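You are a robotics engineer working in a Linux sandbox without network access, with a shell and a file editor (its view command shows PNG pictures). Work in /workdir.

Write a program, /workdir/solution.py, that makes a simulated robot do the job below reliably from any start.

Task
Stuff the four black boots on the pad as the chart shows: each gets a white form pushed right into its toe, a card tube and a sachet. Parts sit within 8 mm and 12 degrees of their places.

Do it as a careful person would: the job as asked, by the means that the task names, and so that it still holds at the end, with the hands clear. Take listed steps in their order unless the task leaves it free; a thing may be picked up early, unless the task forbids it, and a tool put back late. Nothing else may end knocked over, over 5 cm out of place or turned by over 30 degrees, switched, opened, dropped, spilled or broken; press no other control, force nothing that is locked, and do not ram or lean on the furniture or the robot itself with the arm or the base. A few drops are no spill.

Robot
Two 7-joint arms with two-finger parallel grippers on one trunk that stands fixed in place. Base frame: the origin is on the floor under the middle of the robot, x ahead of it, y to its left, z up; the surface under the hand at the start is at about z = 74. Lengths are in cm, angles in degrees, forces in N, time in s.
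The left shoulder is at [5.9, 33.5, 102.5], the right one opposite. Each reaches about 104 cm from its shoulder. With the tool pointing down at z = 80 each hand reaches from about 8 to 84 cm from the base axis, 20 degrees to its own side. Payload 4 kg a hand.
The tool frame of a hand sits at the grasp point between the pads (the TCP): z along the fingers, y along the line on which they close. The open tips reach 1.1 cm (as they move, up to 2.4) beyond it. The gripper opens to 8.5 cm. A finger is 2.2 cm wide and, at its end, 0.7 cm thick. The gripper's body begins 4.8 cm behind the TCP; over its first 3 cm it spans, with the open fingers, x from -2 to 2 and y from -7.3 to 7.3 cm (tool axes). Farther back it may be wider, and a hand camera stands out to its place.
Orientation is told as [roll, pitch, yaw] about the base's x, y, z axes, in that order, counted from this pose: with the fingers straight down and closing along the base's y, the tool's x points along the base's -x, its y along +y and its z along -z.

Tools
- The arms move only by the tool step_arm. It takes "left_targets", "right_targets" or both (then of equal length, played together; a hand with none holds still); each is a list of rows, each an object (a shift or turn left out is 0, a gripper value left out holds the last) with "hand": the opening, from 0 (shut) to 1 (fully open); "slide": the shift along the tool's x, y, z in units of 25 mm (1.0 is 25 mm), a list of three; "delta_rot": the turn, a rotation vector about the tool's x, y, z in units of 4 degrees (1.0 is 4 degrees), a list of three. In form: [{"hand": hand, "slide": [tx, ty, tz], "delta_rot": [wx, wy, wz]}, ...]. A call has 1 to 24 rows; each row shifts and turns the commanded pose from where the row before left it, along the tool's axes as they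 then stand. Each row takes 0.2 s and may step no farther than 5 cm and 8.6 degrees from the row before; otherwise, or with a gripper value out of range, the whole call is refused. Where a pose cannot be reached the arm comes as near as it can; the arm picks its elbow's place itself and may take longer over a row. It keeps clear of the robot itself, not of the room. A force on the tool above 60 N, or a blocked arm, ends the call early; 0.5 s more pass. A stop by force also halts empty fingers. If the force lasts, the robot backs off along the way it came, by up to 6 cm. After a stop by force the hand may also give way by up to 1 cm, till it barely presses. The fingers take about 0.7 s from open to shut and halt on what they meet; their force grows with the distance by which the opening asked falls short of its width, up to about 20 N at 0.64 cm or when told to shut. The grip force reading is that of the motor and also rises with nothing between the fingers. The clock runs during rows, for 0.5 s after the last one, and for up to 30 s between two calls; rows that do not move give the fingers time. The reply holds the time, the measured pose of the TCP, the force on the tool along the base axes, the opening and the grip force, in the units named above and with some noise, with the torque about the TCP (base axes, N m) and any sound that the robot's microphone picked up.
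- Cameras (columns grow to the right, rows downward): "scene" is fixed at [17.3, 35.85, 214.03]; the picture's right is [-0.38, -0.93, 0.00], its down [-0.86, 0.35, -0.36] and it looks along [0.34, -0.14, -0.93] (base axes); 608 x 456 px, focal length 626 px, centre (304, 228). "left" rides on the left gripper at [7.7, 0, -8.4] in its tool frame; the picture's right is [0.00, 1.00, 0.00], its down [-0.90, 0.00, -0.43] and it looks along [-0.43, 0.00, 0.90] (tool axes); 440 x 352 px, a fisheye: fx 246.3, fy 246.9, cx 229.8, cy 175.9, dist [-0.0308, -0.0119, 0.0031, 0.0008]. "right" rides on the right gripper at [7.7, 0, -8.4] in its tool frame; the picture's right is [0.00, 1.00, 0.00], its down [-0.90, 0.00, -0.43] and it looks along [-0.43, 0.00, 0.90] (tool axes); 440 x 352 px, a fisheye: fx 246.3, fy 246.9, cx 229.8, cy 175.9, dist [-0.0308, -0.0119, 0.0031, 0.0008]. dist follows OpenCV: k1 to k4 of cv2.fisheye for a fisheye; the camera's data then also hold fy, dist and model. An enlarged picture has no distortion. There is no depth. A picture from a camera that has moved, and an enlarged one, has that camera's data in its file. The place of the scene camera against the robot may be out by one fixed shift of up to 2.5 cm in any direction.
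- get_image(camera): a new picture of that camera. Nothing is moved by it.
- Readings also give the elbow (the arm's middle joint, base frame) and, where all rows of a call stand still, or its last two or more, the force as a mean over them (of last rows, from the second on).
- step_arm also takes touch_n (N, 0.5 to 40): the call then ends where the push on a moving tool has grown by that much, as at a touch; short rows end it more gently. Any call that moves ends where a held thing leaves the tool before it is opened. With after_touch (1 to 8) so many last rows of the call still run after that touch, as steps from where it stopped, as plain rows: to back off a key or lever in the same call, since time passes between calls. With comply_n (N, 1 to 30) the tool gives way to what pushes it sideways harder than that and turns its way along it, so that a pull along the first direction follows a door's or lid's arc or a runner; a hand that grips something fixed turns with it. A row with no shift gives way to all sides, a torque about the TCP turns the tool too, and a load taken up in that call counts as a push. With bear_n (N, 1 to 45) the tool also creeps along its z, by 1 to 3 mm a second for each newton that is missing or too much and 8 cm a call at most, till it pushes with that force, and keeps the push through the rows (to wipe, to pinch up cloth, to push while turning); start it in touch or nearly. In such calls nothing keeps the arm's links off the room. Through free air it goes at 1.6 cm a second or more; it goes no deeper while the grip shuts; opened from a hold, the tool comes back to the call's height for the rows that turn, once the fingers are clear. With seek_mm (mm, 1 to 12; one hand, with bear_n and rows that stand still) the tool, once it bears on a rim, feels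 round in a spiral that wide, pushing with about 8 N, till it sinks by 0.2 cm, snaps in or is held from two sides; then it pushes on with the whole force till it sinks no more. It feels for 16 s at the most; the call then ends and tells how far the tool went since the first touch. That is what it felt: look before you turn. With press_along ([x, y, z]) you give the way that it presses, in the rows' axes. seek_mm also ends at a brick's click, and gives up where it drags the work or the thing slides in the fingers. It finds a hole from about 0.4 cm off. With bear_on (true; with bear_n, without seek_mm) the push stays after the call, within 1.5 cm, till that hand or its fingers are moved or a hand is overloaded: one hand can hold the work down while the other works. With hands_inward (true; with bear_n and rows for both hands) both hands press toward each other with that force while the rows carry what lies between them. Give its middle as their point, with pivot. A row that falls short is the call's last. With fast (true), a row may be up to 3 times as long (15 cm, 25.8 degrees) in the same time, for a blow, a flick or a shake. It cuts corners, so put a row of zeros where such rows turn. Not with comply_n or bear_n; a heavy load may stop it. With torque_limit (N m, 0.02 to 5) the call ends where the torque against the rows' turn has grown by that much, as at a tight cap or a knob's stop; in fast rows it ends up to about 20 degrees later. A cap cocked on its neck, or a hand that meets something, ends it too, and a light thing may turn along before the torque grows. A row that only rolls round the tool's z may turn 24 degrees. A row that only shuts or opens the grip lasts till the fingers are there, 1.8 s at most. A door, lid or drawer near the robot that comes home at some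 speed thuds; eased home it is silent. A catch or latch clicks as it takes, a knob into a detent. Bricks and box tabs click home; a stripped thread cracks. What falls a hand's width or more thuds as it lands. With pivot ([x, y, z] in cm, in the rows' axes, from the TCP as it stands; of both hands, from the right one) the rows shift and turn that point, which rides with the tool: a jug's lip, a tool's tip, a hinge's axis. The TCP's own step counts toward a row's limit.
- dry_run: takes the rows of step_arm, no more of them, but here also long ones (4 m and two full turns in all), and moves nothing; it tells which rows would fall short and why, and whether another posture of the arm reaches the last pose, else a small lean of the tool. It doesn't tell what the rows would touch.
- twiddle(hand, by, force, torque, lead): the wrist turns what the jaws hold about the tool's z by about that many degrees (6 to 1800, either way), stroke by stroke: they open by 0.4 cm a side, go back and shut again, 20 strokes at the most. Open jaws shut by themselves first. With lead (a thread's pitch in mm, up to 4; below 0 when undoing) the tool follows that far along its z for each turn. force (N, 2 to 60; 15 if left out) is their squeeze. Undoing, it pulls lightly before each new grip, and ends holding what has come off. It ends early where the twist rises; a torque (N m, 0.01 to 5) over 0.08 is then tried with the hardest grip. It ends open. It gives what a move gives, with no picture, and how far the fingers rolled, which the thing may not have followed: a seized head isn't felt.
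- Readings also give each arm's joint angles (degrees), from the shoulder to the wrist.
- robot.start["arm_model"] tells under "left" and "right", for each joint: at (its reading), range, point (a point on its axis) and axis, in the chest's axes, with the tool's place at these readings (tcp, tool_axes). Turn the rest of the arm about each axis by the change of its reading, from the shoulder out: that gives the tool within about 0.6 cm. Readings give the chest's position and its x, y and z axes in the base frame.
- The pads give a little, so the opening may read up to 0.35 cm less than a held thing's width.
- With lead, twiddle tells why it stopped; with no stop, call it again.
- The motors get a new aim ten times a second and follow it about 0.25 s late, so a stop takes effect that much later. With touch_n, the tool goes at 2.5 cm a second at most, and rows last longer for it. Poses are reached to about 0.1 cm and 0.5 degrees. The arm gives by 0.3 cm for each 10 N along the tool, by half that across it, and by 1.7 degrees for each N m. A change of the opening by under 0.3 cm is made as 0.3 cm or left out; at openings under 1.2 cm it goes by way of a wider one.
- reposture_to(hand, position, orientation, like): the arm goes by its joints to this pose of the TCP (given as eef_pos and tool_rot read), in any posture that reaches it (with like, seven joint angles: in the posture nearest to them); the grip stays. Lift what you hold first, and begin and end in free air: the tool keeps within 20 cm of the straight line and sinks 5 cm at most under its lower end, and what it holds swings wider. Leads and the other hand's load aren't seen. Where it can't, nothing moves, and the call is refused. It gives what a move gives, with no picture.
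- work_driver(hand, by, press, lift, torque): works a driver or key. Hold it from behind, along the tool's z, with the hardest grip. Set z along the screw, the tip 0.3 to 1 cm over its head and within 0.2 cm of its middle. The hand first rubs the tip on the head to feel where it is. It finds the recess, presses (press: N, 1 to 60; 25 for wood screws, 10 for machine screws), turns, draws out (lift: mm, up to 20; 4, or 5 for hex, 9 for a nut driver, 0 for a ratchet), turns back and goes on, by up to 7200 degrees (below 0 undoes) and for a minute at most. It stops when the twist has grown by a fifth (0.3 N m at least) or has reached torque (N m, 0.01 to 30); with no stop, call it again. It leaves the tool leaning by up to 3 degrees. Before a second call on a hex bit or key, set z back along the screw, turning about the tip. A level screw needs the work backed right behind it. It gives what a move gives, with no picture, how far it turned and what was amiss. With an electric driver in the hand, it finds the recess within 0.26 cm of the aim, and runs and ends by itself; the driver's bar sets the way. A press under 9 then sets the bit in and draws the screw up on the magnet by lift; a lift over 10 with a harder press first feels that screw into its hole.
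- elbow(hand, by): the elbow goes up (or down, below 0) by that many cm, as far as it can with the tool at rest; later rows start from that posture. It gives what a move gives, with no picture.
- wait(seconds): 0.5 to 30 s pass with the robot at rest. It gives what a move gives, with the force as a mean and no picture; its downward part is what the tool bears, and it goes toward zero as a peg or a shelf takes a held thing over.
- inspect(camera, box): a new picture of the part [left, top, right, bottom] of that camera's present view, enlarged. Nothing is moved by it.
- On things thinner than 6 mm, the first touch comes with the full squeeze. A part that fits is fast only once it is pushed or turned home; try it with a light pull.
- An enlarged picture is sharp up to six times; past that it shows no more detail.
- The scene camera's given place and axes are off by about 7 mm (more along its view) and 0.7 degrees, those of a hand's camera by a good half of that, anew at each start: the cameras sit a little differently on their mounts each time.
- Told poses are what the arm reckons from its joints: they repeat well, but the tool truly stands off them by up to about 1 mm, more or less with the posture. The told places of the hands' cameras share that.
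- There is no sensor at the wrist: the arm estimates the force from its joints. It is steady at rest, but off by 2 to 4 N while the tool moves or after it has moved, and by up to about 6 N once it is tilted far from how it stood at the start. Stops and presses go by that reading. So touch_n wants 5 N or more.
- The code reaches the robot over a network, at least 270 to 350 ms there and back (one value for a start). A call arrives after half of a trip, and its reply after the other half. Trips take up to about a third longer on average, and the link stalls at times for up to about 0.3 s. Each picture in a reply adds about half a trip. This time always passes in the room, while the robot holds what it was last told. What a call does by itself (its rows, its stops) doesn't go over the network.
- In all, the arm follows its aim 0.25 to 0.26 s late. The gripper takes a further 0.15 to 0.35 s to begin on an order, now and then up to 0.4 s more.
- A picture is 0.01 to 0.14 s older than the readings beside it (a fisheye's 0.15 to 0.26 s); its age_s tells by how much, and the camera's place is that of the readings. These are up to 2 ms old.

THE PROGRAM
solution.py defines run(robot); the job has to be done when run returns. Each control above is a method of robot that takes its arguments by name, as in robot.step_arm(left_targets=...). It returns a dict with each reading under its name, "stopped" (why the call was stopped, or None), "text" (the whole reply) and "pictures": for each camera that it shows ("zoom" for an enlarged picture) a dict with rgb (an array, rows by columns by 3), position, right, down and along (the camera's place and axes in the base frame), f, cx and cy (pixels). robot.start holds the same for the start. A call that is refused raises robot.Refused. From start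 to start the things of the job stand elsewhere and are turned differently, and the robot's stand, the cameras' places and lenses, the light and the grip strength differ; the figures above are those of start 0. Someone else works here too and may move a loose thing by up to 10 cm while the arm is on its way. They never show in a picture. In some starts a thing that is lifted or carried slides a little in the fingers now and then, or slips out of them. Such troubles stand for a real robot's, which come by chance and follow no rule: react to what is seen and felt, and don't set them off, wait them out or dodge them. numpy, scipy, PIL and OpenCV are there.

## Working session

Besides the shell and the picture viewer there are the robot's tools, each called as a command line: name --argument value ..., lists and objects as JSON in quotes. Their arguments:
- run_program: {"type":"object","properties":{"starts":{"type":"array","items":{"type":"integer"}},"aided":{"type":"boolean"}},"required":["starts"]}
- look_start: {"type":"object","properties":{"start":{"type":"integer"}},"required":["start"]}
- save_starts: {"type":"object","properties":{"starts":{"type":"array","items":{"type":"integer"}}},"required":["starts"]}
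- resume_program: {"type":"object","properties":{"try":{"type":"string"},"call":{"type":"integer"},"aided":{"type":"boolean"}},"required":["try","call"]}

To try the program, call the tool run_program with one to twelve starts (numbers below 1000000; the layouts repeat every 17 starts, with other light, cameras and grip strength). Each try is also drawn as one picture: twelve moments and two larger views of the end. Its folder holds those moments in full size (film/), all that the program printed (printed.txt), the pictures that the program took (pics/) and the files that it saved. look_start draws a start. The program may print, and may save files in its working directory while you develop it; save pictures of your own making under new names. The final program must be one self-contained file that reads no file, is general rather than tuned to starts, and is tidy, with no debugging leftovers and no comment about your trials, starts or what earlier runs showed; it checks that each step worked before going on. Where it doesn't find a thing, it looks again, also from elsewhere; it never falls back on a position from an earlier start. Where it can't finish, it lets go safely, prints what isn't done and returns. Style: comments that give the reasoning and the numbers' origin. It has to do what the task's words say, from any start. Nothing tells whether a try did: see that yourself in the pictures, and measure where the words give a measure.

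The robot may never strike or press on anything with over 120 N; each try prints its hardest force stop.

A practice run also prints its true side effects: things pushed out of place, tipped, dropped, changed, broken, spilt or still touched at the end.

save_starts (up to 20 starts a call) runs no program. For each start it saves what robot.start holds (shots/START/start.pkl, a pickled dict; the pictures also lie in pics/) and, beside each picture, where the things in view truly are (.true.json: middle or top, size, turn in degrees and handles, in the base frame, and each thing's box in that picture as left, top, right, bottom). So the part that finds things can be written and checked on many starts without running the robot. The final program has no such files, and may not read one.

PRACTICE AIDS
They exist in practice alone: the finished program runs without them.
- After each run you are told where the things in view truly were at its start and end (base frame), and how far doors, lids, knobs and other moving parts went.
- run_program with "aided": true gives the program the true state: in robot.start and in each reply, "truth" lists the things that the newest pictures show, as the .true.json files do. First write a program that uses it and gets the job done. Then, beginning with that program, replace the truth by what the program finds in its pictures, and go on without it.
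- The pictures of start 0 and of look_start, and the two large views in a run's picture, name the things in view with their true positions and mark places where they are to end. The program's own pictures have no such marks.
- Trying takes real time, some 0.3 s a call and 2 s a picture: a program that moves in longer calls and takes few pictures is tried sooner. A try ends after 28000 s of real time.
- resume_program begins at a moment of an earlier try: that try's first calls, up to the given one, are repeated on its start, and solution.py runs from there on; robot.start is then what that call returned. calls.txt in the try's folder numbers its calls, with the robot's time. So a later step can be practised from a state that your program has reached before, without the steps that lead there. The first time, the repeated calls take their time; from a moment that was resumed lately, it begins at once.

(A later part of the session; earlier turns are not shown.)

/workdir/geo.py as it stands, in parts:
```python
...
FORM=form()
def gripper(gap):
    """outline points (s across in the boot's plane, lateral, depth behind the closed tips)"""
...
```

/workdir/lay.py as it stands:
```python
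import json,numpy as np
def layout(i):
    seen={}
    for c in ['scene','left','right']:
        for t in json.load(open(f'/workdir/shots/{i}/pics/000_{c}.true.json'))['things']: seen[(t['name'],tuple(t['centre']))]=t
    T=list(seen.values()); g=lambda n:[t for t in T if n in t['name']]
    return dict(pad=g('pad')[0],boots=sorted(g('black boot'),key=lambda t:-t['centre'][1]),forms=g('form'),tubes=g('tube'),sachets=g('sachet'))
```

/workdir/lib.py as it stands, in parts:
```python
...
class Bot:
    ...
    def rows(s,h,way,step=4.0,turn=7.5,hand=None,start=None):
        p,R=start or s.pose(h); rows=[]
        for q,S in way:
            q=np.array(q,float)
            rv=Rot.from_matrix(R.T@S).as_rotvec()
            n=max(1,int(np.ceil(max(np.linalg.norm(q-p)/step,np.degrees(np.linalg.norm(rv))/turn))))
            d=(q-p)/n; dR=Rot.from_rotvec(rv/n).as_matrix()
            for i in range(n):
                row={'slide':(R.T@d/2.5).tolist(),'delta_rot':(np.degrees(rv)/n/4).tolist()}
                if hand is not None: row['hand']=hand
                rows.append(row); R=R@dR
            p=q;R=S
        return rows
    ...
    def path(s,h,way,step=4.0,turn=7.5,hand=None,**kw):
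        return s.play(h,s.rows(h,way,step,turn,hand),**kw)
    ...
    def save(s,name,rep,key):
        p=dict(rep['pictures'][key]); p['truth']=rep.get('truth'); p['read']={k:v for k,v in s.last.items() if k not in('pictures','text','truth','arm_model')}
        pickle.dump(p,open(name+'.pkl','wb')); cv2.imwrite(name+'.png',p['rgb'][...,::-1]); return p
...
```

```bash
cd /workdir; cat runs/011_start0/printed.txt
```

```text
{'left': {'at': [-10.66, 22.49, -54.65, 80.91, 18.21, 85.81, 136.7], 'range': [[-175.0, 175.0], [-126.0, 126.0], [-175.0, 175.0], [2.0, 145.0], [-175.0, 175.0], [-117.0, 117.0], [-175.0, 175.0]], 'point': [[6.0, 33.0, -12.84], [5.9, 33.53, 0.0], [13.69, 35.64, 19.44], [21.2, 36.68, 39.08], [35.95, 22.0, 37.76], [43.64, 14.76, 36.99], [43.63, 14.73, 20.25]], 'axis': [[0.0, 0.0, -1.0], [-0.185, 0.9827, 0.0], [0.3759, 0.0708, 0.924], [0.6335, 0.708, -0.312], [0.7272, -0.6826, -0.0725], [0.6844, 0.7291, -0.0003], [0.0002, -0.0006, -1.0]], 'slides': [False, False, False, False, False, False, False], 'tcp': [43.63, 14.73, 6.04], 'tool_axes': [[-1.0, -0.0019, -0.0002], [-0.0019, 1.0, -0.0006], [0.0002, -0.0006, -1.0]]}, 'right': {'at': [-24.08, 30.42, -63.13, 79.04, 26.92, 86.46, 142.75], 'range': [[-175.0, 175.0], [-126.0, 126.0], [-175.0, 175.0], [2.0, 145.0], [-175.0, 175.0], [-117.0, 117.0], [-175.0, 175.0]], 'point': [[6.0, -33.0, -12.84], [5.78, -33.49, 0.0], [15.25, -38.42, 18.14], [24.64, -42.3, 36.57], [40.87, -29.25, 35.59], [49.28, -22.83, 34.95], [49.28, -22.81, 18.2]], 'axis': [[0.0, 0.0, 1.0], [0.4079, 0.913, 0.0], [-0.4623, 0.2066, -0.8623], [-0.5179, 0.7265, 0.4517], [-0.7945, -0.6042, 0.0607], [-0.6053, 0.796, -0.0002], [-0.0009, -0.0004, 1.0]], 'slides': [False, False, False, False, False, False, False], 'tcp': [49.3, -22.81, 4.0], 'tool_axes':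 [[-1.0, 0.0, -0.0009], [0.0, 1.0, 0.0004], [0.0009, 0.0004, -1.0]]}}
{'stopped': None, 'text': 't: 0.0\nleft_eef_pos: [43.64, 14.72, 108.53]\nleft_tool_rot: [0.0, 0.0, 0.1]\nleft_ft_force: [0.0, 0.0, 0.0]\nleft_wrist_torque: [0.0, 0.0, 0.0]\nleft_finger_gap: 8.52\nleft_finger_force: 0.1\nleft_joint angles: [-10.7, 22.5, -54.6, 80.9, 18.2, 85.8, 136.7]\nleft_elbow: [21.18, 36.7, 141.6]\nright_eef_pos: [49.29, -22.81, 106.48]\nright_tool_rot: [0.0, 0.0, 0.0]\nright_ft_force: [0.0, 0.0, 0.0]\nright_wrist_torque: [0.0, 0.0, 0.0]\nright_finger_gap: 8.52\nright_finger_force: 0.0\nright_joint angles: [-24.1, 30.4, -63.1, 79.0, 26.9, 86.5, 142.7]\nright_elbow: [24.6, -42.32, 139.1]\nchest position: [-0.0, 0.0, 102.49]\nchest axes: [[1.0, -0.0002, 0.0], [0.0002, 1.0, 0.0], [0.0, 0.0, 1.0]]', 't': 0.0, 'left_eef_pos': [43.64, 14.72, 108.53], 'left_tool_rot': [0.0, 0.0, 0.1], 'left_ft_force': [0.0, 0.0, 0.0], 'left_wrist_torque': [0.0, 0.0, 0.0], 'left_finger_gap': 8.52, 'left_finger_force': 0.1, 'left_joint angles': [-10.7, 22.5, -54.6, 80.9, 18.2, 85.8, 136.7], 'left_elbow': [21.18, 36.7, 141.6], 'right_eef_pos': [49.29, -22.81, 106.48], 'right_tool_rot': [0.0, 0.0, 0.0], 'right_ft_force': [0.0, 0.0, 0.0], 'right_wrist_torque': [0.0, 0.0, 0.0], 'right_finger_gap': 8.52, 'right_finger_force': 0.0, 'right_joint angles': [-24.1, 30.4, -63.1, 79.0, 26.9, 86.5, 142.7], 'right_elbow': [24.6, -42.32, 139.1], 'chest position': [-0.0, 0.0, 102.49], 'chest axes': [[1.0, -0.0002, 0.0], [0.0002, 1.0, 0.0], [0.0, 0.0, 1.0]]}
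{'stopped': None, 'text': 'every row is in reach', 'every row is in reach': ''}
{'stopped': None, 'text': 'left hand would fall short: row 6, 7, 8, 9, 10, 11, 12, 13, 14 (row 6: joint 6 at its end (1 is at the shoulder); short by 1.5 cm and 0.0 degrees; no clear posture reaches the last pose from here)', 'left hand would fall short': 'row 6, 7, 8, 9, 10, 11, 12, 13, 14 (row 6: joint 6 at its end (1 is at the shoulder); short by 1.5 cm and 0.0 degrees; no clear posture reaches the last pose from here)'}
{'stopped': None, 'text': 'left hand would fall short: row 11, 12, 13, 14 (row 11: joint 6, 7 at its end (1 is at the shoulder); short by 0.4 cm and 6.0 degrees; another posture of the arm reaches the last pose)', 'left hand would fall short': 'row 11, 12, 13, 14 (row 11: joint 6, 7 at its end (1 is at the shoulder); short by 0.4 cm and 6.0 degrees; another posture of the arm reaches the last pose)'}
{'stopped': None, 'text': 't: 5.3\nleft_eef_pos: [45.0, 40.0, 109.94]\nleft_tool_rot: [0.0, -0.2, 120.2]\nleft_ft_force: [-1.6, -0.7, -0.1]\nleft_wrist_torque: [0.14, -0.29, -0.17]\nleft_finger_gap: 8.52\nleft_finger_force: 0.0\nleft_joint angles: [-6.0, 11.4, 5.3, 83.8, -0.8, 84.9, 71.1]\nleft_elbow: [14.21, 34.41, 143.7]\nright_eef_pos: [49.29, -22.8, 106.48]\nright_tool_rot: [0.0, 0.0, 0.0]\nright_ft_force: [0.0, -0.5, 0.4]\nright_wrist_torque: [0.07, 0.03, 0.0]\nright_finger_gap: 8.52\nright_finger_force: 0.0\nright_joint angles: [-24.1, 30.4, -63.1, 79.0, 26.9, 86.5, 142.7]\nright_elbow: [24.6, -42.32, 139.1]\nchest position: [-0.0, 0.0, 102.49]\nchest axes: [[1.0, 0.0, 0.0], [0.0, 1.0, 0.0], [0.0, 0.0, 1.0]]', 't': 5.3, 'left_eef_pos': [45.0, 40.0, 109.94], 'left_tool_rot': [0.0, -0.2, 120.2], 'left_ft_force': [-1.6, -0.7, -0.1], 'left_wrist_torque': [0.14, -0.29, -0.17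], 'left_finger_gap': 8.52, 'left_finger_force': 0.0, 'left_joint angles': [-6.0, 11.4, 5.3, 83.8, -0.8, 84.9, 71.1], 'left_elbow': [14.21, 34.41, 143.7], 'right_eef_pos': [49.29, -22.8, 106.48], 'right_tool_rot': [0.0, 0.0, 0.0], 'right_ft_force': [0.0, -0.5, 0.4], 'right_wrist_torque': [0.07, 0.03, 0.0], 'right_finger_gap': 8.52, 'right_finger_force': 0.0, 'right_joint angles': [-24.1, 30.4, -63.1, 79.0, 26.9, 86.5, 142.7], 'right_elbow': [24.6, -42.32, 139.1], 'chest position': [-0.0, 0.0, 102.49], 'chest axes': [[1.0, 0.0, 0.0], [0.0, 1.0, 0.0], [0.0, 0.0, 1.0]]} []
t: 6.6
left_eef_pos: [45.02, 39.96, 105.04]
left_tool_rot: [0.1, -0.1, 120.1]
left_ft_force: [-1.4, -0.8, 1.1]
left_wrist_torque: [-0.05, -0.61, -0.12]
left_finger_gap: 8.52
left_finger_force: 0.0
left_joint angles: [-6.3, 12.5, 5.0, 91.4, -1.0, 76.2, 71.3]
left_elbow: [15.0, 34.51, 143.5]
right_eef_pos: [49.29, -22.81, 106.48]
right_tool_rot: [0.0, 0.0, 0.0]
right_ft_force: [-0.2, -0.6, 0.4]
right_wrist_torque: [0.07, -0.06, 0.0]
right_finger_gap: 8.52
right_finger_force: 0.1
right_joint angles: [-24.1, 30.4, -63.1, 79.0, 26.9, 86.5, 142.8]
right_elbow: [24.6, -42.32, 139.1]
left joints allow a turn about the tool's z of: [110.0, -260.0]
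chest position: [-0.0, 0.0, 102.49]
chest axes: [[1.0, 0.0, 0.0], [0.0, 1.0, 0.0], [0.0, 0.0, 1.0]] []
[ 45.05516925  39.97716578 105.06786534] [ 1.02617508e-02 -1.18924697e-01  1.20110287e+02] [[  6.0066      32.9988      89.65      ]
 [  5.94728876  33.53488039 102.49      ]
 [ 10.40212157  34.66211888 123.03102239]
 [ 15.05320445  34.54108716 143.56304814]
 [ 35.00920028  37.92944976 138.55460059]
 [ 45.08960545  39.95355141 136.01786084]
 [ 45.07812348  39.9596579  119.27783602]]
t: 10.7
left_eef_pos: [44.97, 39.99, 105.02]
left_tool_rot: [-0.1, -0.1, 120.1]
left_ft_force: [-1.4, -1.1, 1.5]
left_wrist_torque: [0.21, -0.42, -0.03]
left_finger_gap: 8.52
left_finger_force: 0.1
left_joint angles: [44.5, 40.7, 100.6, 93.2, -40.0, 94.3, 115.6]
left_elbow: [26.79, 14.31, 134.02]
right_eef_pos: [49.29, -22.81, 106.48]
right_tool_rot: [0.0, -0.1, 0.0]
right_ft_force: [-0.3, -1.1, 0.3]
right_wrist_torque: [0.13, -0.12, 0.0]
right_finger_gap: 8.52
right_finger_force: 0.0
right_joint angles: [-24.1, 30.4, -63.1, 79.1, 26.9, 86.5, 142.7]
right_elbow: [24.6, -42.32, 139.1]
chest position: [-0.0, 0.0, 102.49]
chest axes: [[1.0, 0.0, 0.0], [0.0, 1.0, 0.0], [0.0, 0.0, 1.0]]
t: 12.0
left_eef_pos: [50.05, 40.0, 105.01]
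left_tool_rot: [0.1, -0.2, 120.1]
left_ft_force: [-2.3, -0.4, 1.1]
left_wrist_torque: [-0.03, -0.51, -0.13]
left_finger_gap: 8.52
left_finger_force: 0.1
left_joint angles: [37.5, 44.4, 95.1, 83.9, -44.5, 98.0, 111.7]
left_elbow: [30.49, 15.7, 132.11]
right_eef_pos: [49.29, -22.81, 106.49]
right_tool_rot: [0.0, -0.1, 0.0]
right_ft_force: [0.0, -0.5, 0.2]
right_wrist_torque: [-0.01, 0.06, 0.01]
right_finger_gap: 8.52
right_finger_force: 0.0
right_joint angles: [-24.1, 30.4, -63.1, 79.1, 26.9, 86.4, 142.7]
right_elbow: [24.6, -42.32, 139.1]
left joints allow a turn about the tool's z of: [90.0, -300.0]
chest position: [-0.0, 0.0, 102.49]
chest axes: [[1.0, 0.0, 0.0], [0.0, 1.0, 0.0], [0.0, 0.0, 1.0]]
taken dict_keys(['stopped', 'text', 'taken', 'truth', 'pictures'])
```

```bash
cd /workdir; ls runs/010_start0/pics | head; cat runs/010_start0/pics/$(ls runs/010_start0/pics | grep json | sed -n 5p); ls runs/010_start0/film | head -20; du -sh runs; df -h . | tail -1; python - <<'E'
import pickle
for i in range(17):
    s=pickle.load(open(f'shots/{i}/start.pkl','rb'))
    print(i,s['left_eef_pos'],s['left_tool_rot'],s['right_eef_pos'],s['right_tool_rot'],s['chest position'],s['left_joint angles'][6],s['pictures']['left']['f'],s['pictures']['right']['f'])
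print({k:(v if k!='rgb' else v.shape) for k,v in s['pictures']['left'].items()})
E
```

```text
000_left.json
000_left.png
000_right.json
000_right.png
000_scene.json
000_scene.png
004_left.json
004_left.png
006_left.json
006_left.png
{"position": [35.21, 61.89, 91.54], "right": [-0.7053, -0.2779, -0.6521], "down": [-0.1059, 0.9509, -0.2907], "along": [0.7009, -0.136, -0.7003], "f": 246.3, "cx": 229.8, "cy": 175.9, "fy": 246.9, "dist": [-0.0308, -0.0119, 0.0031, 0.0008], "model": "fisheye", "age_s": 0.165}00_0s.png
01_6s.png
02_14s.png
03_14s.png
04_19s.png
05_25s.png
06_30s.png
07_35s.png
08_42s.png
09_42s.png
10_47s.png
11_51s.png
146M	runs
/dev/vda        252G  1.6G   80G   2% /
0 [43.64, 14.72, 108.53] [0.0, 0.0, 0.1] [49.29, -22.81, 106.48] [0.0, 0.0, 0.0] [-0.0, 0.0, 102.49] 136.7 246.3 246.3
1 [42.88, 16.67, 108.1] [-0.1, 0.0, 0.1] [49.4, -22.74, 101.87] [0.2, -0.1, -0.2] [-0.01, -0.01, 102.48] 149.8 246.3 246.3
2 [45.18, 8.62, 104.28] [0.1, 0.0, 0.1] [50.6, -37.08, 102.65] [0.0, -0.1, 0.0] [0.0, 0.0, 102.5] 140.6 246.3 246.3
3 [44.71, 10.63, 107.83] [0.0, 0.0, -0.1] [49.67, -22.23, 101.52] [0.0, -0.2, -0.2] [0.01, -0.01, 102.46] 141.5 246.3 246.3
4 [51.15, 18.41, 103.49] [0.0, 0.0, 0.0] [49.02, -23.48, 100.39] [0.0, -0.1, 0.0] [-0.0, -0.0, 102.49] 147.8 246.3 246.3
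5 [51.71, 16.65, 104.3] [0.0, 0.0, -0.1] [46.85, -27.57, 108.06] [0.0, 0.0, 0.0] [0.01, 0.02, 102.48] 145.0 246.3 246.3
6 [53.16, 11.14, 99.82] [0.0, 0.0, 0.0] [41.35, -20.13, 107.61] [0.0, 0.0, 0.1] [0.01, -0.0, 102.47] 143.4 246.3 246.3
7 [51.6, 17.04, 99.52] [0.0, 0.0, -0.1] [42.92, -16.48, 106.35] [0.0, 0.1, -0.1] [-0.0, 0.01, 102.47] 144.6 246.3 246.3
8 [49.74, 21.92, 105.04] [0.0, -0.1, 0.0] [50.37, -20.37, 104.47] [0.0, 0.0, 0.0] [-0.0, 0.0, 102.48] 145.5 246.3 246.3
9 [43.54, 14.72, 105.77] [0.1, 0.1, -0.3] [48.29, -24.96, 107.98] [0.0, -0.1, -0.1] [0.01, 0.0, 102.49] 143.8 246.3 246.3
10 [50.69, 19.57, 101.98] [0.0, 0.0, 0.0] [43.28, -15.48, 108.38] [0.0, 0.0, 0.0] [0.0, 0.01, 102.49] 147.7 246.3 246.3
11 [45.16, 8.73, 107.85] [0.0, 0.0, 0.0] [45.84, -29.2, 103.89] [0.0, 0.0, 0.0] [0.01, -0.0, 102.5] 141.3 246.3 246.3
12 [52.38, 14.43, 102.11] [0.0, -0.1, 0.0] [48.77, -39.16, 103.95] [-0.1, -0.1, 0.0] [-0.01, -0.0, 102.48] 141.3 246.3 246.3
13 [51.49, 17.52, 103.89] [0.0, -0.1, 0.0] [48.63, -24.32, 98.62] [0.0, 0.0, 0.0] [-0.0, 0.0, 102.48] 141.6 246.3 246.3
14 [46.29, 28.54, 104.3] [-0.2, 0.1, 0.2] [51.1, -18.58, 100.49] [-0.1, -0.1, 0.0] [-0.0, -0.01, 102.48] 145.9 246.3 246.3
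15 [49.66, 22.0, 98.3] [0.0, -0.1, 0.0] [42.82, -16.92, 107.13] [0.1, -0.2, -0.1] [0.0, -0.0, 102.49] 148.1 246.3 246.3
16 [52.52, 13.95, 103.16] [-0.1, 0.0, 0.0] [50.6, -19.94, 101.41] [0.0, -0.1, -0.1] [0.0, -0.02, 102.48] 143.0 246.3 246.3
{'position': array([ 44.78,  13.93, 111.5 ]), 'right': array([-4.e-04,  1.e+00, -4.e-04]), 'down': array([9.016e-01, 6.000e-04, 4.324e-01]), 'along': array([ 4.324e-01, -2.000e-04, -9.016e-01]), 'f': 246.3, 'cx': 229.8, 'cy': 175.9, 'fy': 246.9, 'dist': array([-0.0308, -0.0119,  0.0031,  0.0008]), 'model': 'fisheye', 'age_s': 0.223, 'rgb': (352, 440, 3)}
```

View /workdir/runs/009_start0/film.png

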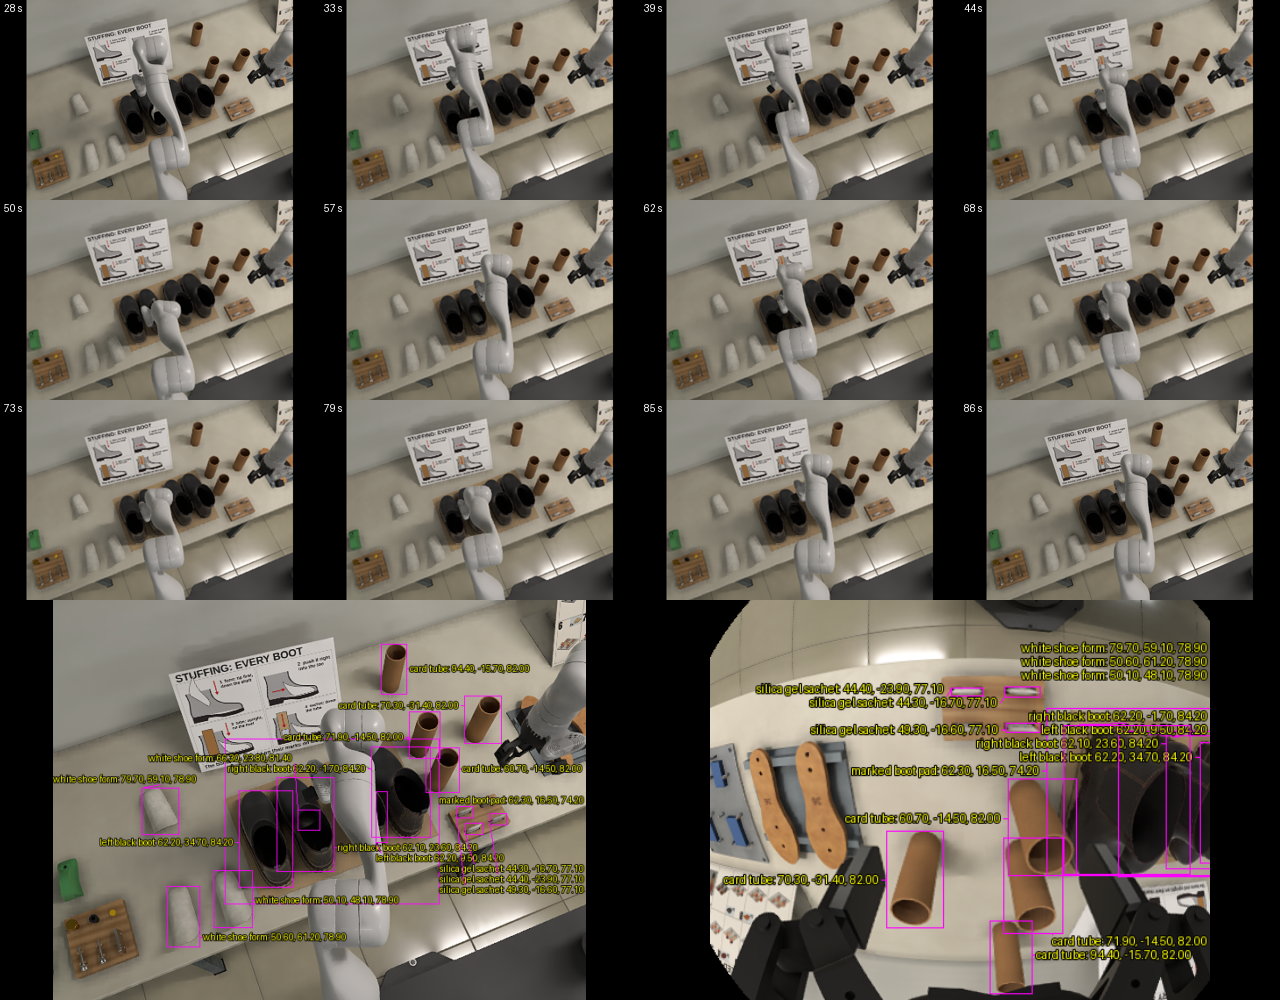

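```bash
mkdir -p /workdir/src; cd /workdir/src; cat > a_base.py <<'E'
import itertools

import cv2
import numpy as np
from scipy.interpolate import PchipInterpolator
from scipy.ndimage import gaussian_filter, map_coordinates
from scipy.optimize import least_squares
from scipy.spatial.transform import Rotation

TABLE = 74.0
X, Y, Z = np.eye(3)


# ---------------------------------------------------------------- poses (4 x 4, cm)

def pose(R=np.eye(3), p=(0, 0, 0)):
    M = np.eye(4)
    M[:3, :3], M[:3, 3] = R, p
    return M


def shift(x=0.0, y=0.0, z=0.0):
    return pose(p=(x, y, z))


def spin(rotvec):
    """A turn by a rotation vector in degrees."""
    return pose(Rotation.from_rotvec(rotvec, degrees=True).as_matrix())


def flat(x, y, z, yaw):
    return shift(x, y, z) @ spin(yaw * Z)


def turn_of(M):
    return Rotation.from_matrix(M[:3, :3]).as_rotvec(degrees=True)


def heading(M):
    return np.degrees(np.arctan2(M[1, 0], M[0, 0]))


def inv(M):
    return np.linalg.inv(M)


def put(M, points):
    return np.asarray(points, float) @ M[:3, :3].T + M[:3, 3]


def norm(v):
    return np.linalg.norm(v, axis=-1)


def unit(v):
    return v / (norm(v)[..., None] + 1e-12)


def dot(a, b):
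    return (a * b).sum(-1)


def cos(deg):
    return np.cos(np.radians(deg))


def sin(deg):
    return np.sin(np.radians(deg))


def blend(A, B, s):
    M = A @ spin(s * turn_of(inv(A) @ B))
    M[:3, 3] = (1 - s) * A[:3, 3] + s * B[:3, 3]
    return M


def subdivide(poses, step, angle):
    """The poses after the first, with more between them so that no stride exceeds step and angle."""
    out = []
    for A, B in zip(poses, poses[1:]):
        D = inv(A) @ B
        n = max(1, int(np.ceil(max(norm(D[:3, 3]) / step, norm(turn_of(D)) / angle))))
        out += [blend(A, B, (i + 1) / n) for i in range(n)]
    return out


DOWN = spin(180 * Y)  # the tool at roll = pitch = yaw = 0; its camera is then on the robot's side


def pointing(azimuth, tilt):
    """The tool tilted from straight down toward the azimuth, the camera on its upper side."""
    return spin(azimuth * Z) @ spin(-tilt * Y) @ spin(180 * Z) @ DOWN
E
cat > b_arm.py <<'E'


# ---------------------------------------------------------------- the hand and the room

OPEN = 8.5
CLEAR = 96.5  # carrying height of the lowest point: the boots' pull tabs end at 94.1


def tip_reach(gap):
    """How far the fingertips stand beyond the TCP: they swing on 5.7 cm links, 2.4 cm when shut."""
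    return 2.4 - 5.68 + np.sqrt(5.7 ** 2 - (gap / 2 - 0.5) ** 2)


def hand_points(gap):
    """Points on the hand's outline in the tool frame, measured in pictures of the gripper."""
    g, r = gap / 2, tip_reach(gap)
    knee = 6.35 + 0.22 * g
    finger = [(1.1, g + 0.65, r), (1.1, g + 1.3, r - 1.1), (1.1, g + 1.3, r - 3.7), (1.95, g + 2.9, r - 4.7),
              (1.4, knee, -6.6), (2.0, 4.2, -8.5), (3.0, 3.0, -14)]
    lines = [finger, [(1.1, g, r), (1.1, g, r - 3.7), (2.0, 1.0, -4.8), (2.0, 0, -4.8)]]
    points = [np.linspace(a, b, 5) * (sx, sy, 1) for line in lines for a, b in zip(line, line[1:])
              for sx in (-1, 1) for sy in (-1, 1)]
    points.append(list(itertools.product((-5.7, 4.5, 7, 9.7), (-2, 0, 2), (-7, -9.5, -12))))  # camera and its mount
    points.append([(5 * cos(a), 5 * sin(a), z) for a in range(0, 360, 45) for z in range(-36, -14, 3)])  # wrist
    return np.vstack(points)


def clearance(poses, points, columns):
    """Least distance of points that ride on the poses from the table and from upright columns (x, y, radius, top)."""
    P = np.vstack([put(M, points) for M in poses])
    least = P[:, 2].min() - TABLE
    P = P[P[:, 2] < 104]
    if len(P) and len(columns):
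        C = np.asarray(columns)
        aside = np.hypot(P[:, None, 0] - C[:, 0], P[:, None, 1] - C[:, 1]) - C[:, 2]
        least = min(least, np.maximum(aside, P[:, None, 2] - C[:, 3]).min())
    return least


# ---------------------------------------------------------------- an arm

UPPER, FORE, WRIST = 42.1, 31.45, 31.0  # link lengths, from the arm model


class Trouble(Exception):
    """A step did not work out."""


class Arm:
    def __init__(self, robot, side):
        self.robot, self.side = robot, side
        joint = np.array(robot.start["arm_model"][side]["point"]) + robot.start["chest position"]
        self.shoulder = np.r_[joint[0, :2], joint[1, 2]]
        self.note(robot.start)
        self.aim = self.pose  # rows count from the commanded pose, so it is tracked here

    def note(self, reply):
        read = lambda name: reply[f"{self.side}_{name}"]
        R = Rotation.from_euler("xyz", read("tool_rot"), degrees=True).as_matrix()
        self.pose = pose(R, read("eef_pos")) @ DOWN
        self.gap, self.force = read("finger_gap"), np.array(read("ft_force"))
        self.stopped = reply["stopped"]

    def slack(self, poses, roll=True):
        """Degrees to spare at the tightest joint for each pose, with the elbow swung up to 45 degrees aside."""
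        M = np.asarray(poses)[..., None, :, :]
        t = M[..., :3, 2]
        v = M[..., :3, 3] - WRIST * t - self.shoulder
        d, e = norm(v), unit(v)
        angle = lambda c: np.degrees(np.arccos(np.clip(c, -1, 1)))
        lift = angle((UPPER ** 2 + d ** 2 - FORE ** 2) / (2 * UPPER * d))[..., None]
        up = unit(Z - e * e[..., 2:])
        swing = np.arange(-45, 46, 15)[:, None]
        upper = cos(lift) * e + sin(lift) * (cos(swing) * up + sin(swing) * np.cross(e, up))
        fore = unit(v - UPPER * upper)
        bend = angle((d ** 2 - UPPER ** 2 - FORE ** 2) / (2 * UPPER * FORE))
        # Joint 4 ends at 145 and loses its grip on the distance near 0, joint 6 ends at 117, joint 7 at 175.
        spare = np.minimum(np.minimum(bend - 20, 141 - bend), 113 - angle(dot(fore, t)))
        spare = np.where(d > UPPER + FORE, -20 - d + UPPER + FORE, spare)
        if roll:
            hinge = unit(np.cross(fore, t))
            hinge *= np.where(dot(hinge, np.cross(upper, fore)) < 0, -1, 1)[..., None]
            spare = np.minimum(spare, 168 - angle(-dot(hinge, M[..., :3, 1])))
        return (spare - 0.1 * abs(swing[:, 0])).max(-1)

    def reaches(self, *poses):
        return self.slack(poses).min() >= 0

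    def rows(self, poses):
        steps = [inv(A) @ B for A, B in zip([self.aim] + poses, poses)]
        return [{"slide": list(D[:3, 3] / 2.5), "delta_rot": list(turn_of(D) / 4)} for D in steps]

    def move(self, *goals, step=4.0, angle=7.5, gap=None, **options):
        """Go through the goals in straight lines; False if the move was stopped."""
        poses = subdivide([self.aim, *goals], step, angle)
        for i in range(0, len(poses), 24):
            part = poses[i:i + 24]
            rows = self.rows(part)
            if gap is not None:
                rows[0]["hand"] = min(1.0, gap / OPEN)
            self.note(self.robot.step_arm(**{f"{self.side}_targets": rows}, **options))
            short = norm(self.pose[:3, 3] - part[-1][:3, 3]) > 1.5
            if self.stopped or short:
                self.aim = self.pose
                return False
            self.aim = blend(part[-1], self.pose, 0.3)  # bleeds off any error in the tracked aim
        return True

    def grip(self, gap):
        self.note(self.robot.step_arm(**{f"{self.side}_targets": [{"hand": min(1.0, gap / OPEN)}]}))

    def would_reach(self, poses):
        keep = np.unique(np.linspace(0, len(poses) - 1, 24).round().astype(int))
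        try:
            reply = self.robot.dry_run(**{f"{self.side}_targets": self.rows([poses[i] for i in keep])})
        except self.robot.Refused:
            return False
        return "fall short" not in reply["text"]

    def within_reach(self, M):
        """The pose, slid toward or away from the shoulder by as little as brings it within reach."""
        out = unit((M[:3, 3] - WRIST * M[:3, 2] - self.shoulder) * (1, 1, 0))
        tries = np.repeat(M[None], 61, 0)
        tries[:, :3, 3] += np.array(sorted(range(-40, 21), key=abs))[:, None] * out
        return tries[np.argmax(self.slack(tries, roll=False) >= 0)]

    def route(self, A, B, body, extra_turn=0):
        """Up from A till the body is above everything, across, and down to B."""
        raised = lambda M: shift(z=max(0, CLEAR - put(M, body)[:, 2].min())) @ M
        axis = np.cross(A[:3, 2], B[:3, 2])
        swing = unit(axis) * np.degrees(np.arctan2(norm(axis), A[:3, 2] @ B[:3, 2]))
        twist = turn_of(inv(spin(swing) @ A) @ B)[2]
        twist -= extra_turn * np.sign(twist)
        a, b = raised(A)[:3, 3], raised(B)[:3, 3]
        n = int(max(norm(b - a) / 4, np.hypot(norm(swing), twist) / 7.5)) + 2
        across = [raised(pose((spin(s * swing) @ A @ spin(s * twist * Z))[:3, :3], a + s * (b - a)))
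                  for s in np.linspace(0, 1, n)]
        rise, sink = subdivide([A, across[0]], 3, 7.5), subdivide([across[-1], B], 3, 7.5)
        # The doubled corners let the arm, which follows late, catch up before it turns.
        return [self.within_reach(M) for M in rise + across + across[-1:] + sink[:-1]] + [B]

    def travel(self, goal, load=None, gap=None, then=()):
        """Go to the goal over the top of everything, in a posture from which the poses in then are in reach too."""
        body = hand_points(self.gap if gap is None else gap)
        if load is not None:
            body = np.vstack([body, load])
        for extra_turn in (0, 360):
            way = self.route(self.aim, goal, body, extra_turn)
            if self.would_reach(way + subdivide([goal, *then], 3, 7.5)):
                return self.move(*way, step=4.6, angle=8.2, gap=gap)
        raise Trouble(f"the {self.side} arm finds no way to {goal[:3, 3].round()}")
E
cat > c_parts.py <<'E'


# ---------------------------------------------------------------- the parts' shapes

def tongue_pinch(roll, lean, depth=2.0, side=1):
    """The tool's pose in the form's frame when it pinches the tongue."""
    along, out = np.array([cos(44), 0, -sin(44)]), np.array([sin(44), 0, cos(44)])
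    normal, round_ = cos(roll) * out + sin(roll) * Y, cos(roll) * Y - sin(roll) * out
    z = cos(lean) * along - sin(lean) * round_
    x = -side * (cos(lean) * round_ + sin(lean) * along)
    middle = np.array([-7.9, 0, 9.45]) - 3.9 * out + 3.65 * normal + (abs(lean) / 90 + depth / 2 * cos(lean)) * along
    return pose(np.c_[x, np.cross(z, x), z], middle + (depth / 2 - 2.4) * z)


def form_in(boot, x, z, pitch):
    """The form's pose with its rear lower corners at x, z in the boot's frame, nose down by pitch."""
    return boot @ shift(x, 0, z) @ spin(pitch * Y) @ shift(3.3, 0, -0.4)
E
cd ..; cat > build.sh <<'E'
#!/bin/sh
cd /workdir; cat src/[a-z]_*.py > final.py
E
chmod +x build.sh; ./build.sh; cat > t.py <<'E'
from final import *
from lay import layout
import pickle
class R: start=pickle.load(open('shots/0/start.pkl','rb'))
arm=Arm(R,'left')
for g in [(15,30,2,1),(15,30,2,-1),(15,20,2,1),(20,40,2,1),(10,15,2,1),(0,0,2,1),(0,0,2,-1)]:
    G=tongue_pinch(*g); pk=[];ins=[];lf=[]
    for i in range(17):
        Lo=layout(i)
        for f in Lo['forms']:
            F=flat(*f['centre'][:2],74,f['yaw']); pk.append(arm.slack([F@G,F@G@shift(z=-6)]).min()); lf.append(arm.slack([shift(z=11)@F@G]).min())
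        for b in Lo['boots']:
            B=flat(*b['centre'][:2],0,b['yaw'])
            ins.append(arm.slack([form_in(B,*w)@G for w in [(-8.5,103,55),(-7.2,97,63),(-6.8,93,65),(-6.8,88.6,65),(-4.5,82,26)]]))
    print(g,'pick',np.sort(pk)[:10].round(),'lift',np.sort(lf)[:5].round()); print('    ins',np.array(ins).reshape(17,4,-1).min(0).round().tolist())
E
python t.py
```

```text
(15, 30, 2, 1) pick [-5. -4. -3. -1.  1.  1.  2.  5.  5.  5.] lift [-4.  0.  2.  4.  4.]
    ins [[-1.0, -7.0, -4.0, 4.0, 3.0], [11.0, 7.0, 10.0, 16.0, -1.0], [21.0, 17.0, 20.0, 26.0, 0.0], [26.0, 20.0, 22.0, 28.0, 2.0]]
(15, 30, 2, -1) pick [-5. -1.  1.  1.  2.  7.  8. 11. 12. 14.] lift [0. 2. 4. 7. 8.]
    ins [[-1.0, -7.0, -4.0, 4.0, 5.0], [11.0, 7.0, 10.0, 16.0, -1.0], [21.0, 17.0, 20.0, 26.0, 0.0], [26.0, 20.0, 22.0, 28.0, 1.0]]
(15, 20, 2, 1) pick [-11.  -8.  -7.  -2.  -2.  -2.   0.   3.   5.   6.] lift [-7. -4. -3.  1.  4.]
    ins [[-3.0, -12.0, -8.0, 2.0, 4.0], [6.0, 1.0, 4.0, 12.0, 2.0], [12.0, 7.0, 9.0, 17.0, 3.0], [11.0, -3.0, -0.0, 11.0, 9.0]]
(20, 40, 2, 1) pick [-25. -22. -22.  -1.  -0.  -0.   1.   1.   1.   1.] lift [-21. -10.  -2.  -0.   0.]
    ins [[7.0, 3.0, 6.0, 12.0, 1.0], [21.0, 18.0, 20.0, 26.0, -6.0], [34.0, 31.0, 33.0, 34.0, -6.0], [41.0, 38.0, 39.0, 36.0, -6.0]]
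(10, 15, 2, 1) pick [-16. -12. -12.  -7.  -6.  -2.   0.   2.   2.   4.] lift [-9. -7. -6. -2.  1.]
    ins [[-7.0, -20.0, -18.0, -2.0, 6.0], [2.0, -5.0, -2.0, 7.0, 5.0], [4.0, -4.0, -1.0, 9.0, 7.0], [-9.0, -22.0, -21.0, -11.0, 14.0]]
(0, 0, 2, 1) pick [-39. -30. -29. -24. -17. -16. -16. -15. -14. -12.] lift [-19. -15. -14. -13.  -7.]
    ins [[-8.0, -21.0, -20.0, -3.0, 8.0], [-7.0, -21.0, -20.0, -3.0, 10.0], [-21.0, -23.0, -23.0, -21.0, 15.0], [-25.0, -26.0, -26.0, -25.0, 26.0]]
(0, 0, 2, -1) pick [-39. -30. -29. -24. -17. -16. -16. -15. -14. -12.] lift [-19. -15. -14. -13.  -7.]
    ins [[-8.0, -21.0, -20.0, -3.0, 8.0], [-7.0, -21.0, -20.0, -3.0, 10.0], [-21.0, -23.0, -23.0, -21.0, 15.0], [-25.0, -26.0, -26.0, -25.0, 24.0]]
```

```bash
cd /workdir; cat > rec.py <<'E'
"""dev only: wraps the robot, keeps every picture with its truth and readings"""
import pickle, numpy as np, traceback, time
class Rec:
    def __init__(s,robot):
        s._r=robot; s.start=robot.start; s.Refused=robot.Refused; s.log=[]; s.n=0; s.tag=''; s.last=robot.start; s.truth=robot.start.get('truth'); s.seen={}
    def __getattr__(s,name):
        f=getattr(s._r,name)
        def call(**kw):
            s.n+=1; r=f(**kw)
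            if 'left_eef_pos' in r: s.last=r
            if r.get('stopped'): print(f'   [{s.n} {name} stopped: {r["stopped"]}]')
            if name=='dry_run' and 'short' in r['text']: print(f'   [{s.n} dry: {r["text"][:230]}]')
            if 'text' in r:
                extra=[l for l in r['text'].split('\n') if not l.startswith(('t:','left_','right_','chest','left joints','right joints','taken','every row')) and name not in('dry_run',)]
                if extra: print(f'   [{s.n} {name} said: {extra}]')
            e=dict(n=s.n,name=name,tag=s.tag,kw={k:v for k,v in kw.items() if 'targets' not in k},read={k:v for k,v in s.last.items() if k not in('pictures','text','truth','arm_model')},truth=r.get('truth') if r.get('pictures') else None,pics=r.get('pictures'))
            if e['truth']: s.truth=e['truth']
            s.log.append(e); return r
        return call
    def dump(s): pickle.dump(dict(start=s.start,log=s.log),open('rec.pkl','wb'))
def drive(robot,fn):
    r=Rec(robot); t=time.process_time()
    try: fn(r)
    except Exception: print(traceback.format_exc())
    finally: r.dump(); print('cpu',round(time.process_time()-t,1),'calls',r.n)
E
cat > aided.py <<'E'
from final import *
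from geo import FORM
FORM_PTS=FORM[::5,::4].reshape(-1,3)
TUBE_PTS=np.array([(2.8*cos(a),2.8*sin(a),z) for a in range(0,360,45) for z in (0,8,16)])
SACHET_PTS=np.array(list(itertools.product((-2,2),(-.4,.4),(-5.2,0))))
CAM=pose(Rotation.from_matrix(np.array([[0,1,0],[-0.902,0,-0.4315],[-0.4315,0,0.902]]).T).as_matrix(),(7.7,0,-8.4))
BOOT_COLS=np.array([(-6.6,3.9,90.9),(-9.3,3.3,91.3),(-3.9,3.3,91.3),(-13,.8,94.1),(-11.5,1.5,91.4),(1,4.7,85),(6,5,82),(9,4.5,81)])
FORM_COLS=np.array([(-6,2.2,83.5),(-3.5,3.4,80.5),(1,3.2,78.6),(5,3,77.6)])
def cols(M,table): return np.c_[put(M,table[:,:1]*X)[:,:2],table[:,1:]]
class Job:
    def __init__(s,robot):
        s.r=robot; s.L,s.R=Arm(robot,'left'),Arm(robot,'right'); s.T={}
    def look(s,arm,tag):
        s.r.tag=tag; r=s.r.get_image(camera=arm.side); s.cur=r['truth']
        for t in r['truth']:
            k=[k for k,v in s.T.items() if v['name']==t['name']]
            if any(norm(np.subtract(s.T[i]['centre'],t['centre']))<0.35 for i in k): continue
        return r['truth']
    def all(s,name):
        """full truth by the scene camera"""
        s.r.tag='truth'; r=s.r.get_image(camera='scene'); return [t for t in r['truth'] if name in t['name']]
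    def get(s,name,p):
        c=[t for t in s.cur if name in t['name']]
        return min(c,key=lambda t:norm(np.subtract(t['centre'],p))) if c else None
    def columns(s,but=None):
        C=[cols(B,BOOT_COLS) for B in s.boots]+[cols(F,FORM_COLS) for F in s.forms if F is not but]
        C+=[[(*T[:2,3],2.8,T[2,3]+16)] for T in s.tubes+s.placed if T is not but]+[[(*S[:2,3],2.0,79.7)] for S in s.sachets if S is not but]
        C+=[[(*put(s.pad,(24+d,y,0))[:2],3,80+d/np.tan(np.radians(30))) for y in range(-20,21,5) for d in (0,4,8,12)]]
        return np.vstack(C)
    def view(s,arm,target,dist,tilts=(25.5,35,45,15),az0=None,gap=OPEN):
        target=np.array(target,float)
        if az0 is None: az0=np.degrees(np.arctan2(*(target-arm.shoulder)[1::-1]))
        for more in (0,4,8):
          for tilt in tilts:
            for daz in (0,30,-30,60,-60,90,-90):
                M=pointing(az0+daz,tilt); C=M@CAM; M=shift(*(target-(dist+more)*C[:3,2]-C[:3,3]))@M
                if arm.reaches(M) and clearance([M],hand_points(gap),s.columns())>2.5:
                    arm.travel(M,gap=gap); return
        raise Trouble('no view')
    def survey(s,arm):
        k=1 if arm is s.L else -1; y0=22 if k>0 else -8
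        for i,(x,y,z,az,tilt) in enumerate([(48,10,112,-60,15),(44,16,114,0,35),(48,26,112,60,20),(58,14,108,-120,5),(46,-4,110,20,40),(52,0,110,100,10)]):
            M=shift(x,y0+k*y,z)@pointing(k*az,tilt)
            arm.travel(arm.within_reach(M),gap=OPEN); s.look(arm,f'survey{arm.side}{i}')
    def park(s,arm):
        k=1 if arm is s.L else -1
        arm.travel(shift(36,k*58,112)@pointing(k*40,10),gap=OPEN)
    def say(s,tag,name,p):
        t=s.get(name,p); b=s.get('black boot',p)
        print(f'  {tag} [{s.r.n}]',t and (np.round(np.subtract(t['centre'],p),2).tolist(),t['yaw'],t['tilt']),'boot',b and (b['centre'],b['yaw'],b['tilt']))
        return t
    def do_form(s,B):
        arm=s.L; best=None
        for F in s.forms:
            for pref,g in enumerate([(18,30,2,1),(20,35,2,1),(15,25,2,1),(20,40,2,1),(18,30,2,-1),(20,35,2,-1)]):
                G=tongue_pinch(*g); M=F@G
                sl=arm.slack([M,M@shift(z=-10),shift(z=11)@M]+[form_in(B,*w)@G for w in [(-7.2,97,63),(-6.8,93,65),(-4.5,82,26)]]).min()
                cl=clearance([M@shift(z=-d) for d in (0,3,6,10)]+[shift(z=4)@M],hand_points(2.6),s.columns(F))
                sc=min(sl,4)-0.7*pref+10*min(cl-1.5,0)
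                if best is None or sc>best[0]: best=(sc,F,G,g,sl,cl)
        sc,F,G,g,sl,cl=best; print('form',F[:2,3],round(heading(F)),g,'slack',round(sl,1),'clear',round(cl,1))
        s.forms=[f for f in s.forms if f is not F]
        for _ in range(3):
            arm.travel(F@G@shift(z=-10),gap=2.6,then=[F@G,shift(z=10)@F@G]); s.look(arm,'form_pre')
            t=s.say('pre','form',put(F,(0,0,4.9))); F1=flat(*t['centre'][:2],74,t['yaw']); moved=norm(F1[:3,3]-F[:3,3]); F=F1
            if moved>1: print('MOVED',moved); continue
            arm.move(F@G@shift(z=-3.5),step=2); s.look(arm,'form_near'); t=s.say('near','form',put(F,(0,0,4.9)))
            F1=flat(*t['centre'][:2],74,t['yaw']); moved=norm(F1[:3,3]-F[:3,3]); F=F1
            if moved>1: print('MOVED late',moved); continue
            break
        arm.move(F@G,step=1.2); arm.grip(0); print('  gap',arm.gap)
        held=inv(G); load=put(held,FORM_PTS); mid=lambda:put(arm.pose@held,(0,0,4.9))
        arm.move(shift(z=6)@arm.aim,step=2); s.look(arm,'form_lift'); s.say('lift','form',mid())
        ins=[(-7.2,97,63),(-6.8,93,65),(-6.8,88.8,65),(-6.7,86.9,56),(-6.2,85.0,44),(-5.3,83.0,32),(-4.5,82.0,26)]
        ok=arm.travel(arm.within_reach(form_in(B,-8,104,58)@G),load,then=[form_in(B,*w)@G for w in ins])
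        s.look(arm,'form_over'); t=s.say('over','form',mid()); print('  gap',arm.gap,ok)
        if arm.gap<0.15: print('LOST'); return False
        held=inv(arm.pose)@shift(*(t['centre']-mid()))@arm.pose@held; G=inv(held)
        arm.move(form_in(B,*ins[0])@G,step=1.5); s.look(arm,'form_mouth'); s.say('mouth','form',mid())
        arm.move(*[form_in(B,*w)@G for w in ins[1:3]],step=0.5,angle=3,touch_n=8); s.look(arm,'form_down'); s.say('down','form',mid())
        arm.move(*[form_in(B,*w)@G for w in ins[3:]],step=0.5,angle=3,touch_n=8); s.look(arm,'form_low'); s.say(f'low {arm.force}','form',mid())
        arm.grip(1.6); arm.move(arm.aim@shift(z=-3),shift(z=3)@arm.aim@shift(z=-6),step=0.8)
        s.view(arm,put(B,(-7,0,89)),21,gap=OPEN); s.look(arm,'form_in'); t=s.say('landed','form',put(B,(0,0,82)))
        x=put(inv(B),t['centre'])[0]-7.25; z=t['centre'][2]+5.55
        def at(x,z,lean,k): return B@shift(x,0,z)@spin(-lean*Y)@spin(k*90*Z)@DOWN@shift(z=-2.4)
        x0=max(x-1.5,-10.5); l0=max(-17,5.3*(x0+6.3))
        way=[(x0+.3,95,l0*0.6),(x0,91,l0),(x0,z-0.9,l0)]+[(a,np.interp(a,[-10.5,-6.5,-4.9],[86.8,85.5,85.3]),min(9,5.3*(a+6.2))) for a in np.linspace(x0+0.8,-4.9,5)]
        k=max((1,-1),key=lambda k:arm.slack([at(*w,k) for w in way]).min()); print('  push slack',k,arm.slack([at(*w,k) for w in way]).round())
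        arm.travel(at(*way[0],k),gap=0,then=[at(*w,k) for w in way[1:]])
        arm.move(*[at(*w,k) for w in way[1:3]],step=0.6,touch_n=7); s.look(arm,'push_down'); s.say('push0','form',put(B,(0,0,82)))
        arm.move(*[at(*w,k) for w in way[3:]],step=0.4,angle=3); s.look(arm,'push_end'); s.say(f'push1 {arm.force}','form',put(B,(3.85,0,81.4)))
        arm.move(at(-5.4,85.8,5,k),at(-6,95,3,k),step=1)
        s.view(arm,put(B,(-7,0,89)),21,gap=OPEN); s.look(arm,'form_done'); s.say('done','form',put(B,(3.85,0,81.4)))
    def do_tube(s,B,left_over):
        def grasp(T,az,tilt):
            M=pointing(az,tilt); return shift(*put(T,(0,0,15.3)))@M@shift(z=-0.85)
        goal=B@shift(-8.1,0,77.95); C=s.columns(); H=hand_points(8.0); H2=hand_points(6.8); best=None
        for arm in (s.L,s.R):
            for tilt in (20,10,30,40,0,50,58):
                def options(T,H,up,C):
                    out=[]
                    for az in range(-150,151,15):
                        M=grasp(T,az,tilt); sl=arm.slack([M,shift(z=up)@M]).min()
                        if sl>-3: out.append((min(sl,8)+10*min(clearance([M],H,C)-1.0,0)-abs(az)/200,az,sl))
                    return max(out) if out else (-99,0,0)
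                pl=options(goal,H2,15,C)
                if pl[0]<-3: continue
                for T in s.tubes:
                    pk=options(T,H,8,s.columns(T))
                    sc=min(pl[0],pk[0])-abs(tilt-20)/15+T[1,3]/20-T[0,3]/60+(3 if (arm is s.L)==(left_over>2) else 0)
                    if best is None or sc>best[0]: best=(sc,arm,tilt,T,pk,pl)
        sc,arm,tilt,T,pk,pl=best; print('tube',T[:2,3],arm.side,tilt,np.round(pk,1),np.round(pl,1))
        s.use(arm); s.tubes=[t for t in s.tubes if t is not T]
        for _ in range(3):
            M=grasp(T,pk[1],tilt); arm.travel(shift(z=5)@M,gap=8.0,then=[M]); s.look(arm,'tube_pre'); t=s.say('pre','tube',put(T,(0,0,8)))
            T1=shift(*t['centre'][:2],74); moved=norm(T1[:3,3]-T[:3,3]); T=T1
            if moved<1: break
            print('MOVED',moved)
        M=grasp(T,pk[1],tilt); arm.move(M,step=1.5); arm.grip(5.1); print('  gap',arm.gap,s.r.last[arm.side+'_finger_force'])
        held=inv(M)@T; mid=lambda:put(arm.pose@held,(0,0,8))
        arm.move(shift(z=4)@M,step=2); s.look(arm,'tube_lift'); s.say('lift','tube',mid())
        P=grasp(goal,pl[1],tilt); ok=arm.travel(shift(z=15)@P,put(held,TUBE_PTS),then=[P]); s.look(arm,'tube_over'); t=s.say('over','tube',mid()); print('  gap',arm.gap,ok)
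        if arm.gap<5.2 and norm(t['centre']-mid())>3: print('LOST'); return False
        P=shift(*(mid()-t['centre']))@P
        arm.move(shift(z=15)@P,shift(z=2)@P,step=1.5); s.look(arm,'tube_down'); s.say('down','tube',mid())
        arm.move(P,step=0.3,touch_n=6); s.say(f'set {arm.force}','tube',mid())
        arm.grip(6.8); arm.move(shift(z=4)@arm.aim,step=1.2); s.look(arm,'tube_done'); s.say('done','tube',put(goal,(0,0,7.9)))
        s.placed.append(B@shift(-8.1,0,77.85))
    def use(s,arm):
        if arm is not s.active: s.park(s.active); s.active=arm
    def do_sachet(s,T):
        best=None; H=hand_points(3.0)
        for arm in (s.L,s.R):
            for tilt in (0,15,30,45):
                def grasp(S): return S@shift(z=-0.9)@pointing(0,tilt)@shift(z=-1.4)
                pl=[]
                for az in range(-180,180,20):
                    M=grasp(shift(*put(T,(0,0,18.7)))@spin(az*Z)); sl=arm.slack([M,shift(z=5)@M]).min()
                    if sl>-3: pl.append((min(sl,8)+10*min(clearance([M],H,s.columns(T))-1.5,0)-abs(az)/200,az,sl))
                if not pl: continue
                pl=max(pl)
                for S in s.sachets:
                    for flip in (0,180):
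                        M=grasp(S@spin(flip*Z)); sl=arm.slack([M,shift(z=8)@M]).min(); cl=clearance([M,shift(z=6)@M],H,s.columns(S))
                        sc=min(pl[0],min(sl,8)+10*min(cl-0.1,0))-tilt/15+(2 if arm is s.active else 0)
                        if best is None or sc>best[0]: best=(sc,arm,tilt,S,flip,pl,sl,cl)
        sc,arm,tilt,S,flip,pl,sl,cl=best; print('sachet',S[:2,3],arm.side,tilt,flip,np.round(pl,1),round(sl,1),round(cl,1))
        def grasp(S): return S@shift(z=-0.9)@pointing(0,tilt)@shift(z=-1.4)
        s.use(arm); s.sachets=[t for t in s.sachets if t is not S]; S=S@spin(flip*Z)
        M=grasp(S); arm.travel(shift(z=6)@M,gap=3.0,then=[M]); s.look(arm,'sachet_pre'); t=s.say('pre','sachet',put(S,(0,0,-2.6)))
        arm.move(M,step=1.5); arm.grip(0); print('  gap',arm.gap,s.r.last[arm.side+'_finger_force'])
        held=inv(M)@S; mid=lambda:put(arm.pose@held,(0,0,-2.6))
        arm.move(shift(z=6)@M,step=1.5); s.look(arm,'sachet_lift'); s.say('lift','sachet',mid())
        P=grasp(shift(*put(T,(0,0,18.7)))@spin(pl[1]*Z)); ok=arm.travel(shift(z=4.5)@P,put(held,SACHET_PTS),then=[P]); s.look(arm,'sachet_over'); s.say('over','sachet',mid()); print('  gap',arm.gap,ok)
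        arm.move(P,step=0.6); s.look(arm,'sachet_down'); arm.grip(2.2); arm.move(shift(z=4)@P,step=2)
        s.view(arm,put(T,(0,0,16)),17,tilts=(25.5,)); s.look(arm,'sachet_done'); s.say('done','sachet',put(T,(0,0,2.6)))
    def run(s):
        T={}
        s.boots=[];s.forms=[];s.tubes=[];s.placed=[];s.sachets=[];s.pad=shift(200,0,0)
        s.survey(s.R); s.park(s.R); s.survey(s.L); s.active=s.L
        for e in s.r.log:
            for t in e['truth'] or []: T[t['name'],tuple(t['centre'])]=t
        g=lambda n:[t for t in T.values() if n in t['name']]
        p=g('pad')[0]; s.pad=flat(*p['centre'][:2],0,p['yaw']+90)
        s.boots=[flat(*t['centre'][:2],0,t['yaw']) for t in sorted(g('black boot'),key=lambda t:-t['centre'][1])]
        s.forms=[flat(*t['centre'][:2],74,t['yaw']) for t in g('form')]; s.tubes=[shift(*t['centre'][:2],74) for t in g('tube')]
        s.sachets=[flat(*t['centre'][:2],79.7,t['yaw']) for t in g('sachet')]
        print([len(a) for a in (s.boots,s.forms,s.tubes,s.sachets)])
        P=[S[:3,3] for S in s.sachets]; i=max(range(3),key=lambda i:norm(P[i-1]-P[i-2])); s.sachets.append(pose(s.sachets[0][:3,:3],P[i-1]+P[i-2]-P[i]))
        for i,B in enumerate(s.boots):
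            s.view(s.L,put(B,(-7,0,89)),21); s.look(s.L,'rim')
        for B in s.boots: s.do_form(B)
        for i,B in enumerate(s.boots): s.do_tube(B,4-i)
        for T in s.placed[::-1]: s.do_sachet(T)
        s.park(s.active)
E
cat > solution.py <<'E'
import sys; sys.path.insert(0,'/workdir')
from rec import drive
import aided
def run(robot): drive(robot,lambda r:aided.Job(r).run())
E
```

```text
(no output)
```

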